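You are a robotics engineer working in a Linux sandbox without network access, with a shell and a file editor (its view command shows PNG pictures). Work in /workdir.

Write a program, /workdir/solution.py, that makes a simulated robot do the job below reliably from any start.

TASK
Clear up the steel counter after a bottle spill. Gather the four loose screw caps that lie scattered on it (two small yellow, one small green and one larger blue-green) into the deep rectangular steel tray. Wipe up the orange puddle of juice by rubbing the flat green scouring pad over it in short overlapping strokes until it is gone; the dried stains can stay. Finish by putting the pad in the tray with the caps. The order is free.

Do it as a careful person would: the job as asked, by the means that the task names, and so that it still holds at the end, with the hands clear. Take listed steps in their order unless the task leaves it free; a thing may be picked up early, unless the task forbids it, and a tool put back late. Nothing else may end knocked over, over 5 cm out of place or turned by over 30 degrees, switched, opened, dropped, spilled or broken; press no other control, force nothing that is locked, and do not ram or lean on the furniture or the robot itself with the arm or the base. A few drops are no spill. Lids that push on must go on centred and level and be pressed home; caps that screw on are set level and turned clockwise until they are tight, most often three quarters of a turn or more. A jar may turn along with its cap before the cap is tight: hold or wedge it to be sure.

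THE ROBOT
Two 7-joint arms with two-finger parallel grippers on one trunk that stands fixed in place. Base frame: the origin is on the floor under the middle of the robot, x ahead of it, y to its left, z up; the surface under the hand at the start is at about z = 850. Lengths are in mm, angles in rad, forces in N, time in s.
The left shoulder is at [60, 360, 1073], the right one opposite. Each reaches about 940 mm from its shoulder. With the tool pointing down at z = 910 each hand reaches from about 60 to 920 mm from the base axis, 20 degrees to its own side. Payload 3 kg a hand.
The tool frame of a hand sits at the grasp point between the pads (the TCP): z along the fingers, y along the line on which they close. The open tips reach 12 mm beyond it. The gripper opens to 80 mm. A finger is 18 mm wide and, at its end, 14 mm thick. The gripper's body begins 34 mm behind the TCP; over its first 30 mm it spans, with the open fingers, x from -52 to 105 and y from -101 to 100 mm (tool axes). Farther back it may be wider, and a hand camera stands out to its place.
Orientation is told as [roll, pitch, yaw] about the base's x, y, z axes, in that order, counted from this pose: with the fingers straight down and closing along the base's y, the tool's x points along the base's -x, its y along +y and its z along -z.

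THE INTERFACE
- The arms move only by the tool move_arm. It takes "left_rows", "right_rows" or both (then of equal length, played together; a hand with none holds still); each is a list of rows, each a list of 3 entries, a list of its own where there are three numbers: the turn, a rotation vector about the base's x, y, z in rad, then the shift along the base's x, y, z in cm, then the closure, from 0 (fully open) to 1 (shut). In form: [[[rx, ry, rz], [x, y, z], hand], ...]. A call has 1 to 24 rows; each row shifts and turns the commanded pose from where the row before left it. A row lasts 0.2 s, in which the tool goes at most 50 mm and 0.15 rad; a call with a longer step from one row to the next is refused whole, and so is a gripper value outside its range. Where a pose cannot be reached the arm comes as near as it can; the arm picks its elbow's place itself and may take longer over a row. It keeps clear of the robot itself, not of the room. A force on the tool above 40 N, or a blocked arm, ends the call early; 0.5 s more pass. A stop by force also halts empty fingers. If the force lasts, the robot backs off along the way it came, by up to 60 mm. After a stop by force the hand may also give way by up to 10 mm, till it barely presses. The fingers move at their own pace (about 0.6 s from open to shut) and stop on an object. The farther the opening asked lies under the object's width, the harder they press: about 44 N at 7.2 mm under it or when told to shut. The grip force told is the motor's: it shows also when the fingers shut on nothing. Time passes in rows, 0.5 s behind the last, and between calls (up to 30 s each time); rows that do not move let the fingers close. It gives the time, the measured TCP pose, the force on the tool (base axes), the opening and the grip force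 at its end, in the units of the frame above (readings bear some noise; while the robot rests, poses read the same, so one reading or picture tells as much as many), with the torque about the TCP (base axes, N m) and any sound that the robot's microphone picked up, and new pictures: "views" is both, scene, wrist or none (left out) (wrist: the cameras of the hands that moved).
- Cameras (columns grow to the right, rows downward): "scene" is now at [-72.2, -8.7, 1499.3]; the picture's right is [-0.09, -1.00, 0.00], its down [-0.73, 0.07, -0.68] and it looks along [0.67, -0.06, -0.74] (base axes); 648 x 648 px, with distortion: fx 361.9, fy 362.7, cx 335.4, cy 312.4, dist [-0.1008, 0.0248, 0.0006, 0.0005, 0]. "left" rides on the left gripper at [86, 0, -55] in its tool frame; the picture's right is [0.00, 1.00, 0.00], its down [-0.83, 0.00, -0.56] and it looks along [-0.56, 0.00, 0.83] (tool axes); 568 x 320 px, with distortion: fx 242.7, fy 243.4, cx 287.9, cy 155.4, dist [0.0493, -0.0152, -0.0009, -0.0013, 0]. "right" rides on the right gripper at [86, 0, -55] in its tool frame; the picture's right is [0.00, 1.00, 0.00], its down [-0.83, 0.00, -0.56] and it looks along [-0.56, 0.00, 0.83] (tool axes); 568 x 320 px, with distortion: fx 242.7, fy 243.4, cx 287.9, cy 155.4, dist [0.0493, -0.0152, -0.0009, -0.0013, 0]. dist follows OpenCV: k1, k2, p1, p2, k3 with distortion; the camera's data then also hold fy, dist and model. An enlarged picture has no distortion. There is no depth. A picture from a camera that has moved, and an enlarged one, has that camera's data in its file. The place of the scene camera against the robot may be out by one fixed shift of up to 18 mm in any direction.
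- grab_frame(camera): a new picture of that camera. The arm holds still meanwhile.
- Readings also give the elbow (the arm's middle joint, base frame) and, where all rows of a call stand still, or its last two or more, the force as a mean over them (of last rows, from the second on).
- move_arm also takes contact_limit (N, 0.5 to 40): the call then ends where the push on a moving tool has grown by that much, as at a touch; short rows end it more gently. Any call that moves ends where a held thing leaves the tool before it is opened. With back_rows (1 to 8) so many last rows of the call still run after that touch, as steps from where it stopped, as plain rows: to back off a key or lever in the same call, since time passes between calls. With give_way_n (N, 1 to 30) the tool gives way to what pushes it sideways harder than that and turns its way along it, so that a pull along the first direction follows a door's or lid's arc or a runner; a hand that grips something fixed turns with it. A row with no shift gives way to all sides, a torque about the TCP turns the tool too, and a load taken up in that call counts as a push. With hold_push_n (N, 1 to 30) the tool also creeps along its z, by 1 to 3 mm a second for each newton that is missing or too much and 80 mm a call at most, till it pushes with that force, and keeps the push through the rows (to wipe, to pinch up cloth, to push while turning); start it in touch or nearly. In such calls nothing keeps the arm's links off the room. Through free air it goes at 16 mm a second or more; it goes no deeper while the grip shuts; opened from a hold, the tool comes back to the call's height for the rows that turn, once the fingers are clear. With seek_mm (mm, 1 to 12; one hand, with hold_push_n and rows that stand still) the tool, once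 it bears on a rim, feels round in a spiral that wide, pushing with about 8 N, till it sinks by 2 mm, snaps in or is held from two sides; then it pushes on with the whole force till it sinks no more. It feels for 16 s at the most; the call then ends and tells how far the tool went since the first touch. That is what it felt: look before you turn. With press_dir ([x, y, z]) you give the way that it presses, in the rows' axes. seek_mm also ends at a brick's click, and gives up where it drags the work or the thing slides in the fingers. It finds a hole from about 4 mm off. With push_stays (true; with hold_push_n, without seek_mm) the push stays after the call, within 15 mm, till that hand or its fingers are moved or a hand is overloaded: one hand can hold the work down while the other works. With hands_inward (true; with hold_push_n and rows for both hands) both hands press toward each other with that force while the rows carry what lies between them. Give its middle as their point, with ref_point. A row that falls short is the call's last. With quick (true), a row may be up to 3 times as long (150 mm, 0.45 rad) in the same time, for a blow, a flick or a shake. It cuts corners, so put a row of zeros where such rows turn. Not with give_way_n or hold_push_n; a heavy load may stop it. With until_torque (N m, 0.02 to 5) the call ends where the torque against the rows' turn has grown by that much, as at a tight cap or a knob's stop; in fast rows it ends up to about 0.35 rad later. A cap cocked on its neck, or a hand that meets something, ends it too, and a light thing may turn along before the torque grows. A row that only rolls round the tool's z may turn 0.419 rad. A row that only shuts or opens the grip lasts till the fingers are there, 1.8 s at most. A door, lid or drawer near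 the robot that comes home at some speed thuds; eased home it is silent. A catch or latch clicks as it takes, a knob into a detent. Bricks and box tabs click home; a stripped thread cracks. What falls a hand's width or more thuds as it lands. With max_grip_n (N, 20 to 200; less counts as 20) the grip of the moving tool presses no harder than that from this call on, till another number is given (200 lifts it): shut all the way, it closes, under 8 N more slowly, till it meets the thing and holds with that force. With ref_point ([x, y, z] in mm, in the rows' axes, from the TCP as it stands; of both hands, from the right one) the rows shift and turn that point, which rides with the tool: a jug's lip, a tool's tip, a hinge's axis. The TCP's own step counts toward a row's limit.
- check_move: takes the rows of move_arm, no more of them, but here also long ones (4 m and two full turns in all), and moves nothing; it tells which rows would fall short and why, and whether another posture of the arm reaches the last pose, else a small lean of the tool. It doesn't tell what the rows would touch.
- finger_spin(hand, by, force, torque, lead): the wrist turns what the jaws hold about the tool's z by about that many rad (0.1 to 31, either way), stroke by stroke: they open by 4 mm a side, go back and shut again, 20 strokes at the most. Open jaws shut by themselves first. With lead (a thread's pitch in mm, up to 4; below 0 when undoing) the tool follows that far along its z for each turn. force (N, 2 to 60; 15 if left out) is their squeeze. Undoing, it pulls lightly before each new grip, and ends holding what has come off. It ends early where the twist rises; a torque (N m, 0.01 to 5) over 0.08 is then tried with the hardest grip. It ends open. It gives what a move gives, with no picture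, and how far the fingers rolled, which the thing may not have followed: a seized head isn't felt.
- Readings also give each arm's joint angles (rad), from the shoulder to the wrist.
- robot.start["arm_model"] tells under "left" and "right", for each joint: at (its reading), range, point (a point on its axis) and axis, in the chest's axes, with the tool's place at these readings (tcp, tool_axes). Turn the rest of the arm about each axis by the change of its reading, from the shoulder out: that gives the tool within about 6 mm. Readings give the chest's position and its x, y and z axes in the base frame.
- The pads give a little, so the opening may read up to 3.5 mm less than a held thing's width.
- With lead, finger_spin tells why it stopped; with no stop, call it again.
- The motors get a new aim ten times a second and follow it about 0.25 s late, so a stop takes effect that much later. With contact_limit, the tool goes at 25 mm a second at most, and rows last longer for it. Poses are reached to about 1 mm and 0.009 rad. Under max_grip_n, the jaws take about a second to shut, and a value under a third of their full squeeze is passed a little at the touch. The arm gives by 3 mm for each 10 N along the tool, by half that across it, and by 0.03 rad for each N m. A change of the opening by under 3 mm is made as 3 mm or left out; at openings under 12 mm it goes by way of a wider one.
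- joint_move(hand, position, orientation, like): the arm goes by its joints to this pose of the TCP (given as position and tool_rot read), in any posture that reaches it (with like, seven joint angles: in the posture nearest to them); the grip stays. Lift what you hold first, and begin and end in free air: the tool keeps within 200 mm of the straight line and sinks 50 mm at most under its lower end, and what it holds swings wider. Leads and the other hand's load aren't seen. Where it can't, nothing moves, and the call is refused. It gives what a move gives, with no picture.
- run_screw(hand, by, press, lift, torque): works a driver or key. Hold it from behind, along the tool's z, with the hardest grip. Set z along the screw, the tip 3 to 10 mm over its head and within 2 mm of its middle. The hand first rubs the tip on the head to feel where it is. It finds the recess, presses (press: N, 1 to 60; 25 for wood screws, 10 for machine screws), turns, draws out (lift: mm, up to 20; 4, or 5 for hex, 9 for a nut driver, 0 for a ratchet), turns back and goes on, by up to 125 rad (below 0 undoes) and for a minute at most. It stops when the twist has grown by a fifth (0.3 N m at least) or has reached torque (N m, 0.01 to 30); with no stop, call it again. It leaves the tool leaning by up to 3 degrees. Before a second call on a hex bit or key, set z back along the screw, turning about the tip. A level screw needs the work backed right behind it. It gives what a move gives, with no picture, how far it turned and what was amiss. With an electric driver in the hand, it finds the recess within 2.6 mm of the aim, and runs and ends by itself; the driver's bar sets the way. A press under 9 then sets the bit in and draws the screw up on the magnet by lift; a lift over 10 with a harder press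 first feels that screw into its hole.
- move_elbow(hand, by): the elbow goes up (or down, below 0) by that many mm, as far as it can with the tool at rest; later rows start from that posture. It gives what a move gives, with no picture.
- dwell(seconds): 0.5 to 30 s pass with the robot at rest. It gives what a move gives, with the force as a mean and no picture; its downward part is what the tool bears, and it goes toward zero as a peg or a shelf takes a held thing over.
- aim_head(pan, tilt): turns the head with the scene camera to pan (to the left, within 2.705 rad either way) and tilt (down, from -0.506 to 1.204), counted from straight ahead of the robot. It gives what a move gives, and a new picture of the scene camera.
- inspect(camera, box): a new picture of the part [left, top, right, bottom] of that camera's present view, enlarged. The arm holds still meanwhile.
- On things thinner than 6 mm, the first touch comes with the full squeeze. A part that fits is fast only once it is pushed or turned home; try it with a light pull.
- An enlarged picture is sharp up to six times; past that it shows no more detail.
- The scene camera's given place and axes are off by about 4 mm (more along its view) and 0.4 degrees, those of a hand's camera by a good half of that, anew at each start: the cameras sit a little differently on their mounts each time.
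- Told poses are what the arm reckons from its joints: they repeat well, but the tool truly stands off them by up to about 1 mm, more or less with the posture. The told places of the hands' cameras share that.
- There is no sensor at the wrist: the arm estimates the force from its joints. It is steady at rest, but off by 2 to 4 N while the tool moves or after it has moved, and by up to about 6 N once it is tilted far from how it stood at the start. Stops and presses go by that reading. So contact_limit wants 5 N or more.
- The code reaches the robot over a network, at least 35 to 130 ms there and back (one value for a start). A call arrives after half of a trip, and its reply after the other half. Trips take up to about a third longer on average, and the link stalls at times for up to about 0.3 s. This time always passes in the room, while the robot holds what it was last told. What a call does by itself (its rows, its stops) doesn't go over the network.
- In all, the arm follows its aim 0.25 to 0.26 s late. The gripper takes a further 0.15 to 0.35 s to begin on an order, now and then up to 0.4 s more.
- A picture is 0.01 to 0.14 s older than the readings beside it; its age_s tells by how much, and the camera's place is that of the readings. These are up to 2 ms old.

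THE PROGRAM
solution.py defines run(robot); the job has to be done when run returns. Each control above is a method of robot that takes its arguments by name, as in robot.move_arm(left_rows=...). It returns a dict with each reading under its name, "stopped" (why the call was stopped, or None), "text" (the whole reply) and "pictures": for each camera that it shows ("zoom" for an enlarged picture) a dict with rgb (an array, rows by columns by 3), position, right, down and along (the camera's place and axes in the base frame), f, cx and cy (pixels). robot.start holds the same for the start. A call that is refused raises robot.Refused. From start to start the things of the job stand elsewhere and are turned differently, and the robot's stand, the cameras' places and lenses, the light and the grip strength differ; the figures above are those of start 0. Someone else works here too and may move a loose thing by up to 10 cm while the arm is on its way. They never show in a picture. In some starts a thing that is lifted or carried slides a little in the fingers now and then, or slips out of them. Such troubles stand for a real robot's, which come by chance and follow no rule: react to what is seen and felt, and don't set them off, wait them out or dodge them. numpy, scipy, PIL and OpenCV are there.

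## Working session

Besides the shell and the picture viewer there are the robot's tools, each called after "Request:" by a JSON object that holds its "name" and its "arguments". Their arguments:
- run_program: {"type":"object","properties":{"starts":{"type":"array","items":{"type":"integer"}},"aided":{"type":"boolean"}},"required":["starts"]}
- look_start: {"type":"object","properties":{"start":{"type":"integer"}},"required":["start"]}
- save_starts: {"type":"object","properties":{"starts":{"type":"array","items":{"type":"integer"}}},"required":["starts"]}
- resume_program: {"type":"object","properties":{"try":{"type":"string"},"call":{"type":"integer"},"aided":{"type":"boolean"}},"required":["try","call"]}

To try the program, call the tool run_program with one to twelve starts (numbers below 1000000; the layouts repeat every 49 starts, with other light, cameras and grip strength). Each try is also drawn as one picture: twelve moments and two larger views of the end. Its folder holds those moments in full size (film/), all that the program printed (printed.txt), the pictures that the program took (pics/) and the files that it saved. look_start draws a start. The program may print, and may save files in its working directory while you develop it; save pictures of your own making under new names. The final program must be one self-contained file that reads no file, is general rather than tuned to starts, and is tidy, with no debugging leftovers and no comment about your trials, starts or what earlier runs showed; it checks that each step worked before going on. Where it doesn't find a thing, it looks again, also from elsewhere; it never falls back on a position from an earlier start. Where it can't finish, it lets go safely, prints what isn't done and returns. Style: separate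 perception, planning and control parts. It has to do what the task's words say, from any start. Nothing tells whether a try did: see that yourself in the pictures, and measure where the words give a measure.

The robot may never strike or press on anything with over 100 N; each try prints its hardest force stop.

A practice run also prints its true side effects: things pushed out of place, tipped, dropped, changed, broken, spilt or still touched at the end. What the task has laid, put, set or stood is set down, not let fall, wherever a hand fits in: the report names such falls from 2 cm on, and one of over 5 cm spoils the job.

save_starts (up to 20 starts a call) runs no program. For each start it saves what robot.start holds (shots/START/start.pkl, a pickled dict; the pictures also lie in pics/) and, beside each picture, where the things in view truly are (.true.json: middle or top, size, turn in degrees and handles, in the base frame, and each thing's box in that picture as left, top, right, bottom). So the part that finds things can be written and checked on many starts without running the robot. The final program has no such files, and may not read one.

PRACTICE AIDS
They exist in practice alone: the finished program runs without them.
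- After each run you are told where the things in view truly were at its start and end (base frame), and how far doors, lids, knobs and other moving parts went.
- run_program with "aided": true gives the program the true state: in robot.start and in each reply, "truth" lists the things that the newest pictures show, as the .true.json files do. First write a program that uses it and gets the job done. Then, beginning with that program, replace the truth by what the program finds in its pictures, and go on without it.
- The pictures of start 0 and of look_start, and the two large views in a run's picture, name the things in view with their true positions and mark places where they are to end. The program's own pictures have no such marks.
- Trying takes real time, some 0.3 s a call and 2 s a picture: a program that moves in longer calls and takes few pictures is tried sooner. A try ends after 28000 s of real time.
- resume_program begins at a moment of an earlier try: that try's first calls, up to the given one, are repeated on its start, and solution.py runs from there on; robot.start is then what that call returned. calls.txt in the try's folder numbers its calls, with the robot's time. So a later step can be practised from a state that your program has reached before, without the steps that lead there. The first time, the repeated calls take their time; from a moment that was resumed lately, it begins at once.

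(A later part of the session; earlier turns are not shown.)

View /workdir/dev/a.png

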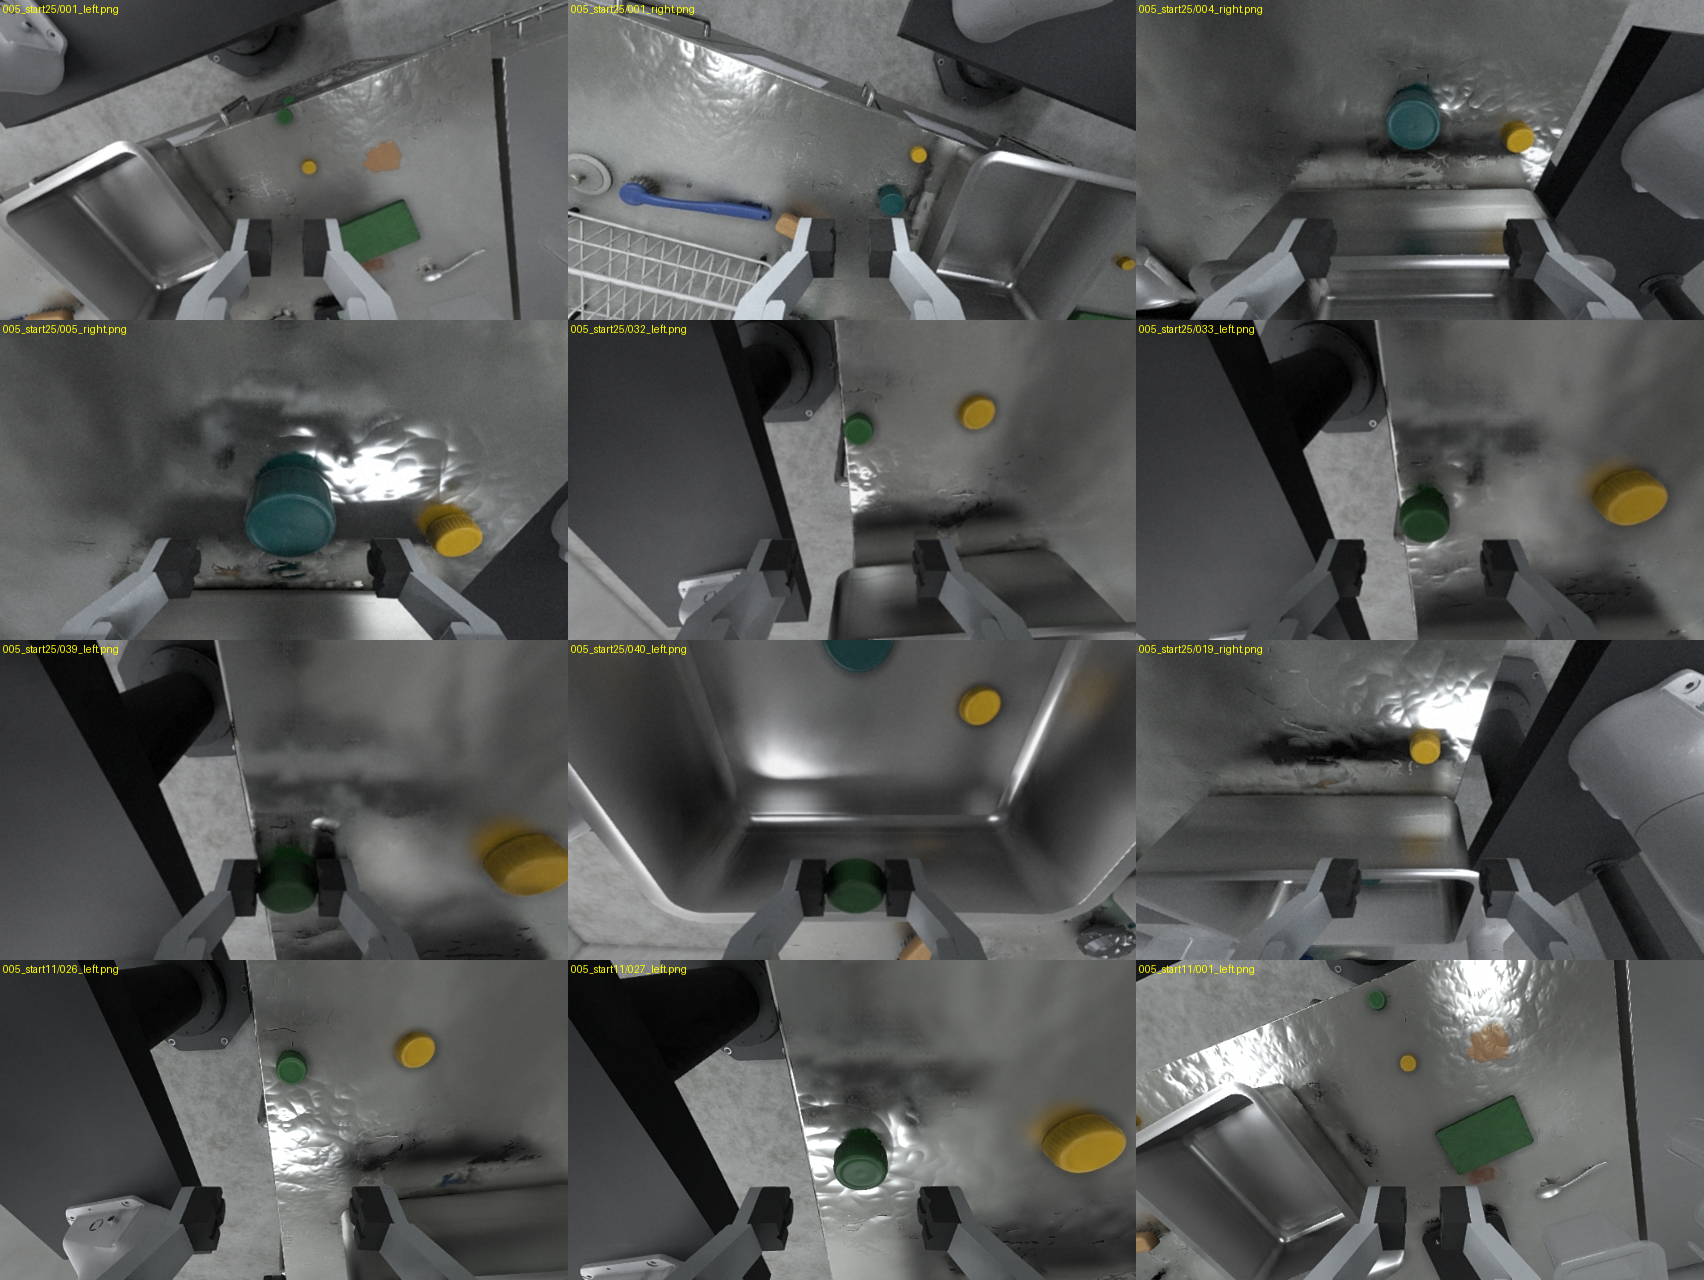

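```bash
cd /workdir && ls . src dev runs && wc -l src/* && cat src/p0_head.py src/p1_perception.py
```

```text
.:
__pycache__
dev
pics
runs
shots
solution.py
src
start0

dev:
a.png
b.png
build.sh
data.py
devlog.py
e1.py
e2.py
lib.py
m0.png
m1.png
m2.png
mont.py
summ.py
t1.py
t2.py
t3.py
t4.py

runs:
003_start0
004_start0
005_start0
005_start11
005_start25

src:
p0_head.py
p1_perception.py
p2_planning.py
p3_control.py
  144 src/p0_head.py
  298 src/p1_perception.py
  182 src/p2_planning.py
  490 src/p3_control.py
 1114 total
"""Clear a counter after a spill: caps into the tray, puddle wiped up, pad into the tray.

Lengths are in mm, angles in rad and forces in N, in the robot's base frame.
The file has four parts: geometry, perception, planning and control.
"""
import math
from dataclasses import dataclass, replace

import cv2
import numpy as np
from scipy.optimize import minimize
from scipy.spatial.transform import Rotation

COUNTER_Z = 850.0
WORK_AREA = ((200.0, 900.0), (-720.0, 480.0))

TRAY_HALF = np.array([162.5, 132.5])
TRAY_CORNER = 35.0
RIM_WIDTH = 15.0
RIM_Z = COUNTER_Z + 100.0
TRAY_FLOOR_Z = COUNTER_Z + 2.0
WALL_TAPER = 10.0

PAD_SIZE = np.array([146.0, 97.0])
PAD_THICKNESS = 9.0

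FINGER_REACH = 12.0
FULL_OPENING = 80.0


@dataclass(frozen=True)
class CapKind:
    colour: str
    radius: float
    height: float
    count: int


CAP_KINDS = (
    CapKind("yellow", 13.5, 11.0, 2),
    CapKind("green", 13.5, 11.0, 1),
    CapKind("teal", 24.0, 22.0, 1),
)


# --------------------------------------------------------------------------- geometry

def turn2(angle):
    c, s = math.cos(angle), math.sin(angle)
    return np.array([[c, -s], [s, c]])


def at_height(xy, z):
    xy = np.asarray(xy, float)
    return np.concatenate([xy, np.full(xy.shape[:-1] + (1,), float(z))], axis=-1)


def distance(a, b):
    return float(np.linalg.norm(np.asarray(a, float) - b))


def wrap(angle, period=2 * math.pi):
    return (angle + period / 2) % period - period / 2


def box_points(xs, ys, zs):
    return np.stack(np.meshgrid(xs, ys, zs, indexing="ij"), -1).reshape(-1, 3).astype(float)


def in_work_area(xy):
    return all(low < value < high for value, (low, high) in zip(xy, WORK_AREA))


@dataclass(frozen=True)
class Pose:
    """A tool pose: fingers down, turned by yaw, then leant towards the hand camera's side."""
    position: np.ndarray
    yaw: float = 0.0
    lean: float = 0.0

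    @property
    def axes(self):
        turn = Rotation.from_euler("yz", [-self.lean, self.yaw])
        return turn.as_matrix() @ np.diag([-1.0, 1.0, -1.0])

    def to_base(self, tool_points):
        return self.position + np.asarray(tool_points, float) @ self.axes.T

    def backed_to(self, z):
        """The pose drawn back along the fingers until the TCP is at height z."""
        along = self.axes[:, 2]
        return replace(self, position=self.position + along * (z - self.position[2]) / along[2])

    def at_z(self, z):
        return replace(self, position=at_height(self.position[:2], z))


@dataclass(frozen=True)
class Tray:
    xy: np.ndarray
    yaw: float

    def to_base(self, local):
        return self.xy + np.asarray(local, float) @ turn2(self.yaw).T

    def outside_by(self, xy, inset=0.0):
        """Signed distance from the rim's outer edge, drawn in by inset; negative inside."""
        corner = max(TRAY_CORNER - inset, 20.0)
        local = (np.asarray(xy, float) - self.xy) @ turn2(self.yaw)
        q = np.abs(local) - (TRAY_HALF - inset - corner)
        return np.linalg.norm(np.maximum(q, 0), axis=-1) + np.minimum(q.max(-1), 0) - corner

    def holds(self, xy):
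        return bool(self.outside_by(xy, RIM_WIDTH + WALL_TAPER) < 0)

    def shift_from(self, other):
        """How far the rim lies from the other tray's rim, at the most."""
        swing = abs(wrap(self.yaw - other.yaw, math.pi)) * TRAY_HALF[0]
        return distance(self.xy, other.xy) + swing


@dataclass(frozen=True)
class Cap:
    kind: CapKind
    xy: np.ndarray
    fit: float = 1.0


@dataclass(frozen=True)
class Pad:
    xy: np.ndarray
    yaw: float
    fit: float = 1.0


@dataclass(frozen=True)
class Puddle:
    points: np.ndarray

    @property
    def xy(self):
        return self.points.mean(0)


# ------------------------------------------------------------------------- perception

# Hue range in degrees and least saturation, after white balance.
COLOURS = {
    "yellow": (37.0, 58.0, 0.52),
    "green": (100.0, 150.0, 0.28),
    "teal": (162.0, 198.0, 0.33),
    "orange": (24.0, 36.0, 0.27),
}
JUICE_HUE = 29.0


class View:
    """One picture with its camera model; hidden lists point clouds that block the sight."""

    def __init__(self, picture, hidden=()):
        self.position = np.array(picture["position"], float)
        self.axes = np.array([picture[key] for key in ("right", "down", "along")], float)
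        self.focal = np.array([picture["f"], picture.get("fy", picture["f"])], float)
        self.centre = np.array([picture["cx"], picture["cy"]], float)
        self.dist = np.array(picture.get("dist", np.zeros(5)), float)
        rgb = self._balanced(np.asarray(picture["rgb"], np.float32) / 255)
        self.hsv = cv2.cvtColor(cv2.GaussianBlur(rgb, (0, 0), 0.7), cv2.COLOR_RGB2HSV)
        self.log_grey = np.log(rgb.mean(2) + 0.05)
        self.clear = np.ones(rgb.shape[:2], np.uint8)
        for cloud in hidden:
            self._hide(cloud)

    @staticmethod
    def _balanced(rgb):
        pixels = rgb[::3, ::3].reshape(-1, 3)
        top, low = pixels.max(1), pixels.min(1)
        grey = pixels[(top - low < 0.25 * top) & (top > 0.15) & (top < 0.9)]
        if len(grey) < 100:
            return rgb
        return rgb / np.median(grey / grey.mean(1, keepdims=True), 0)

    def _hide(self, cloud):
        local = (cloud - self.position) @ self.axes.T
        local = local[local[:, 2] > 5.0]
        if len(local) >= 3:
            pixels = np.clip(self.centre + self.focal * local[:, :2] / local[:, 2:], -9e3, 9e3)
            cv2.fillConvexPoly(self.clear, cv2.convexHull(pixels.astype(np.int32)), 0)

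    def project(self, points):
        """Pixels of base points; those far outside the lens's field land off the picture."""
        local = (np.asarray(points, float) - self.position) @ self.axes.T
        depth = np.maximum(local[..., 2], 1e-3)
        x, y = local[..., 0] / depth, local[..., 1] / depth
        r2 = x * x + y * y
        k1, k2, p1, p2, k3 = self.dist
        gain = 1 + r2 * (k1 + r2 * (k2 + r2 * k3))
        bent = np.stack([x * gain + 2 * p1 * x * y + p2 * (r2 + 2 * x * x),
                         y * gain + 2 * p2 * x * y + p1 * (r2 + 2 * y * y)], -1)
        return np.where((r2 < 3.0)[..., None], self.centre + self.focal * bent, -1e3)

    def cast(self, pixels, z):
        """The xy places where the pixels' rays meet the level plane at z."""
        pixels = (np.asarray(pixels, float).reshape(-1, 1, 2) - self.centre) / self.focal
        rays = at_height(cv2.undistortPoints(pixels, np.eye(3), self.dist)[:, 0], 1.0) @ self.axes
        reach = (z - self.position[2]) / np.minimum(rays[:, 2:], -1e-3)
        return self.position[:2] + reach * rays[:, :2]

    def plan(self, image, centre, half, z, step):
        """The image as seen from above on the plane at z (rows: x), and where it is valid."""
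        ticks = np.arange(-round(half / step), round(half / step) + 1) * step
        grid = np.stack(np.meshgrid(ticks, ticks, indexing="ij"), -1) + centre
        pixels = self.project(at_height(grid, z)).astype(np.float32)
        patch = cv2.remap(image.astype(np.float32), pixels, None, cv2.INTER_LINEAR,
                          borderMode=cv2.BORDER_REPLICATE)
        return patch, cv2.remap(self.clear, pixels, None, cv2.INTER_NEAREST), grid

    def shows(self, xy, half, z=COUNTER_Z):
        return bool(self.plan(self.clear, xy, half, z, half / 4)[1].all())

    def mask(self, colour):
        low, high, saturation = COLOURS[colour]
        hue, sat, value = cv2.split(self.hsv)
        mask = (hue > low) & (hue < high) & (sat > saturation) & (value > 0.06)
        return mask.astype(np.uint8) & self.clear


@dataclass(frozen=True)
class Blob:
    mask: np.ndarray
    outline: np.ndarray
    area: float
    xy: np.ndarray


def find_blobs(view, mask, z):
    """The mask's connected patches, measured on the level plane at z."""
    mask = cv2.morphologyEx(mask, cv2.MORPH_OPEN, np.ones((2, 2), np.uint8), anchor=(0, 0))
    contours, _ = cv2.findContours(mask, cv2.RETR_EXTERNAL, cv2.CHAIN_APPROX_NONE)
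    blobs = []
    for contour in contours:
        if cv2.contourArea(contour) < 12:
            continue
        outline = view.cast(contour, z).astype(np.float32)
        moments = cv2.moments(outline)
        if moments["m00"] < 1:
            continue
        xy = np.array([moments["m10"], moments["m01"]]) / moments["m00"]
        if in_work_area(xy):
            filled = cv2.drawContours(np.zeros_like(mask), [contour], -1, 1, -1)
            blobs.append(Blob(filled, outline, moments["m00"], xy))
    return blobs


def fit_cap(view, blob, kind):
    """Fit the cap's round top to a blob, by the edge that faces away from the camera."""
    step, ring = 0.5, 4.0
    top_z = COUNTER_Z + kind.height
    patch, valid, grid = view.plan(blob.mask, blob.xy, 2.5 * kind.radius + 15, top_z, step)
    size = round((kind.radius + ring) / step)
    offsets = (np.moveaxis(np.indices((2 * size + 1,) * 2), 0, -1) - size) * step
    radius = np.linalg.norm(offsets, axis=-1)
    towards = view.position[:2] - blob.xy
    far_side = offsets @ towards < 0.2 * radius * np.linalg.norm(towards)
    inside = (radius < kind.radius) & (radius > kind.radius - 2 * ring)
    outside = (radius > kind.radius) & (radius < kind.radius + ring) & far_side
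    template = (inside / inside.sum() - outside / outside.sum()).astype(np.float32)
    scores = cv2.filter2D(patch * valid, -1, template)
    best = np.unravel_index(scores.argmax(), scores.shape)
    return Cap(kind, grid[best], float(scores[best]))


def find_caps(view):
    """Everything in the view that has a cap's colour and about its size, best fit first."""
    caps = []
    for kind in CAP_KINDS:
        middle_z = COUNTER_Z + kind.height / 2
        for blob in find_blobs(view, view.mask(kind.colour), middle_z):
            slant = distance(blob.xy, view.position[:2]) / (view.position[2] - middle_z)
            expected = kind.radius * (math.pi * kind.radius + 2 * kind.height * slant)
            if 0.3 < blob.area / expected < 1.9:
                caps.append(fit_cap(view, blob, kind))
    return sorted(caps, key=lambda cap: -cap.fit)


def sort_caps(views, tray):
    """The caps in the tray and those outside it; mirror images in its walls are left out."""
    stored, loose = [], []
    for view in views:
        for cap in find_caps(view):
            share = (RIM_Z - COUNTER_Z) / (view.position[2] - COUNTER_Z)
            sight_at_rim = cap.xy + share * (view.position[:2] - cap.xy)
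            through_opening = tray.outside_by(sight_at_rim) < 0
            if cap.fit < 0.4 or through_opening != tray.holds(cap.xy):
                continue
            group = stored if through_opening else loose
            if not any(same_cap(cap, other) for other in group):
                group.append(cap)
    return stored, loose


def same_cap(cap, other):
    return cap.kind == other.kind and distance(cap.xy, other.xy) < 1.7 * cap.kind.radius


def coloured_spots(view, centre, half):
    """Places round centre where something coloured lies on the counter."""
    coloured = (view.hsv[..., 1] > 0.33) & (view.hsv[..., 2] > 0.1)
    patch, valid, grid = view.plan(coloured, centre, half, COUNTER_Z + 8, 4.0)
    return grid[(patch > 0.5) & (valid > 0)]


def find_pad(view):
    """The pad; its fit tells how well the green patch matches a whole pad lying flat."""
    blobs = find_blobs(view, view.mask("green"), COUNTER_Z + PAD_THICKNESS / 2)
    blobs = [blob for blob in blobs if 0.25 < blob.area / PAD_SIZE.prod() < 1.6]
    if not blobs:
        return None
    blob = max(blobs, key=lambda blob: blob.area)
    xy, size, degrees = cv2.minAreaRect(blob.outline)
    yaw = math.radians(degrees) + (math.pi / 2 if size[0] < size[1] else 0.0)
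    size = np.sort(size)[::-1]
    match = np.minimum(size / PAD_SIZE, PAD_SIZE / size).prod()
    return Pad(np.array(xy), yaw, float(match * blob.area / size.prod()))


def find_puddle(view):
    """The patch most like fresh juice: dried stains are redder, duller and darker."""
    best, least = None, 1.0
    for blob in find_blobs(view, view.mask("orange"), COUNTER_Z):
        hue, sat, _ = np.median(view.hsv[blob.mask > 0], 0)
        unlike = abs(hue - JUICE_HUE) / 2.5
        if 800 < blob.area < 12000 and sat > 0.34 and unlike < least:
            best, least = Puddle(blob.outline.astype(float)), unlike
    return best


def juice_left(view, puddle):
    """Places in and round the puddle that still look like juice."""
    hue, sat, value = cv2.split(view.hsv)
    juicy = (hue > 22) & (hue < 38) & (sat > 0.17) & (value > 0.2)
    half = np.ptp(puddle.points, axis=0).max() / 2 + 45
    patch, valid, grid = view.plan(juicy, puddle.xy, half, COUNTER_Z, 1.0)
    found = ((patch > 0.5) & (valid > 0)).astype(np.uint8)
    return grid[cv2.morphologyEx(found, cv2.MORPH_OPEN, np.ones((3, 3), np.uint8)) > 0]


def rim_outline(inset, spacing=6.0):
    """Points and outward normals round the rim, in the tray's own axes."""
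    corner = TRAY_CORNER - inset
    core = TRAY_HALF - TRAY_CORNER
    points, normals = [], []
    signs = np.array([(1, 1), (-1, 1), (-1, -1), (1, -1)])
    for k in range(4):
        start, end = signs[k] * core, signs[(k + 1) % 4] * core
        for angle in (k + np.arange(0, 1, spacing / (corner * math.pi / 2))) * math.pi / 2:
            normals.append(turn2(angle)[:, 0])
            points.append(start + corner * normals[-1])
        for share in np.arange(0, 1, spacing / distance(start, end)):
            normals.append(turn2((k + 1) * math.pi / 2)[:, 0])
            points.append(start + share * (end - start) + corner * normals[-1])
    return np.array(points), np.array(normals)


RIM_INNER, RIM_OUTER = rim_outline(RIM_WIDTH), rim_outline(0.0)


def edge_field(views, centre, half, step, blur):
    """Edges on the rim's plane: signed direction (2 channels), unsigned (2) and validity."""
    total = 0.0
    for view in views:
        patch, valid, _ = view.plan(view.log_grey, centre, half, RIM_Z, step)
        valid = cv2.erode(valid, np.ones((round(3 * blur / step) * 2 + 1,) * 2, np.uint8))
        gx, gy = np.gradient(cv2.GaussianBlur(patch, (0, 0), blur / step), step)
        scale = valid / np.sqrt(gx * gx + gy * gy + 0.012 ** 2)
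        gx, gy = gx * scale, gy * scale
        total = total + np.stack([gx, gy, gx * gx - gy * gy, 2 * gx * gy, valid], -1)
    return total.astype(np.float32)


def rim_template(yaw):
    """Rim points with their weights on the edge field: the rim is brighter than the inside."""
    points, weights = [], []
    for (places, normals), signed, unsigned in ((RIM_INNER, 1.0, 0.3), (RIM_OUTER, 0.0, 0.6)):
        nx, ny = (normals @ turn2(yaw).T).T
        points.append(places @ turn2(yaw).T)
        weights.append(np.stack([signed * nx, signed * ny, unsigned * (nx * nx - ny * ny),
                                 unsigned * 2 * nx * ny], -1) / len(places))
    return np.concatenate(points), np.concatenate(weights)


def search_tray(views, centre, reach, yaws):
    """The best place of the rim on a coarse grid within reach of centre."""
    step = 3.0
    size = math.ceil(np.linalg.norm(TRAY_HALF) / step)
    span = round(reach / step)
    field = edge_field(views, centre, (size + span) * step, step, 3.0)[..., :4].copy()
    best, best_score = None, -np.inf
    for yaw in yaws:
        points, weights = rim_template(yaw)
        template = np.zeros((2 * size + 1, 2 * size + 1, 4), np.float32)
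        np.add.at(template, tuple((np.round(points / step).astype(int) + size).T), weights)
        scores = cv2.matchTemplate(field, template, cv2.TM_CCORR)
        cell = np.unravel_index(scores.argmax(), scores.shape)
        if scores[cell] > best_score:
            best, best_score = Tray(centre + (np.array(cell) - span) * step, yaw), scores[cell]
    return best


def refine_tray(views, tray):
    """Refine the tray's pose; also gives the strength of the rim's edges and the share seen."""
    half = 235.0
    field = edge_field(views, tray.xy, half, 1.0, 2.0)

    def sample(change):
        points, weights = rim_template(tray.yaw + change[2] / 150)
        cells = (points * (1 + change[3] / 400) + change[:2] + half).astype(np.float32)
        values = np.stack([cv2.remap(channel, cells[None, :, 1], cells[None, :, 0],
                                     cv2.INTER_LINEAR)[0] for channel in channels], -1)
        return (values[:, :4] * weights).sum(), values[:, 4].mean()

    channels = cv2.split(field)
    simplex = np.vstack([np.zeros(4), 3 * np.eye(4)])
    change = minimize(lambda c: 0.001 * c[3] ** 2 - sample(c)[0], simplex[0], method="Nelder-Mead",
                      options={"initial_simplex": simplex, "xatol": 0.2, "fatol": 1e-3}).x
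    score, seen = sample(change)
    fitted = Tray(tray.xy + change[:2], tray.yaw + change[2] / 150)
    return fitted, float(score / max(seen, 0.05)), float(seen)


def find_tray(views, near=None):
    """The tray, looked for round its last pose or else everywhere; None if the rim is unclear."""
    if near is None:
        centre, reach = np.mean(WORK_AREA, axis=1), 420.0
        yaws = np.radians(np.arange(0, 180, 2.0))
    else:
        centre, reach = near.xy, 130.0
        yaws = near.yaw + np.radians(np.arange(-30, 31, 2.0))
    tray, strength, seen = refine_tray(views, search_tray(views, centre, reach, yaws))
    log("tray fit", tray, round(strength, 2), round(seen, 2))
    return tray if strength > 0.5 and seen > 0.35 else None
```

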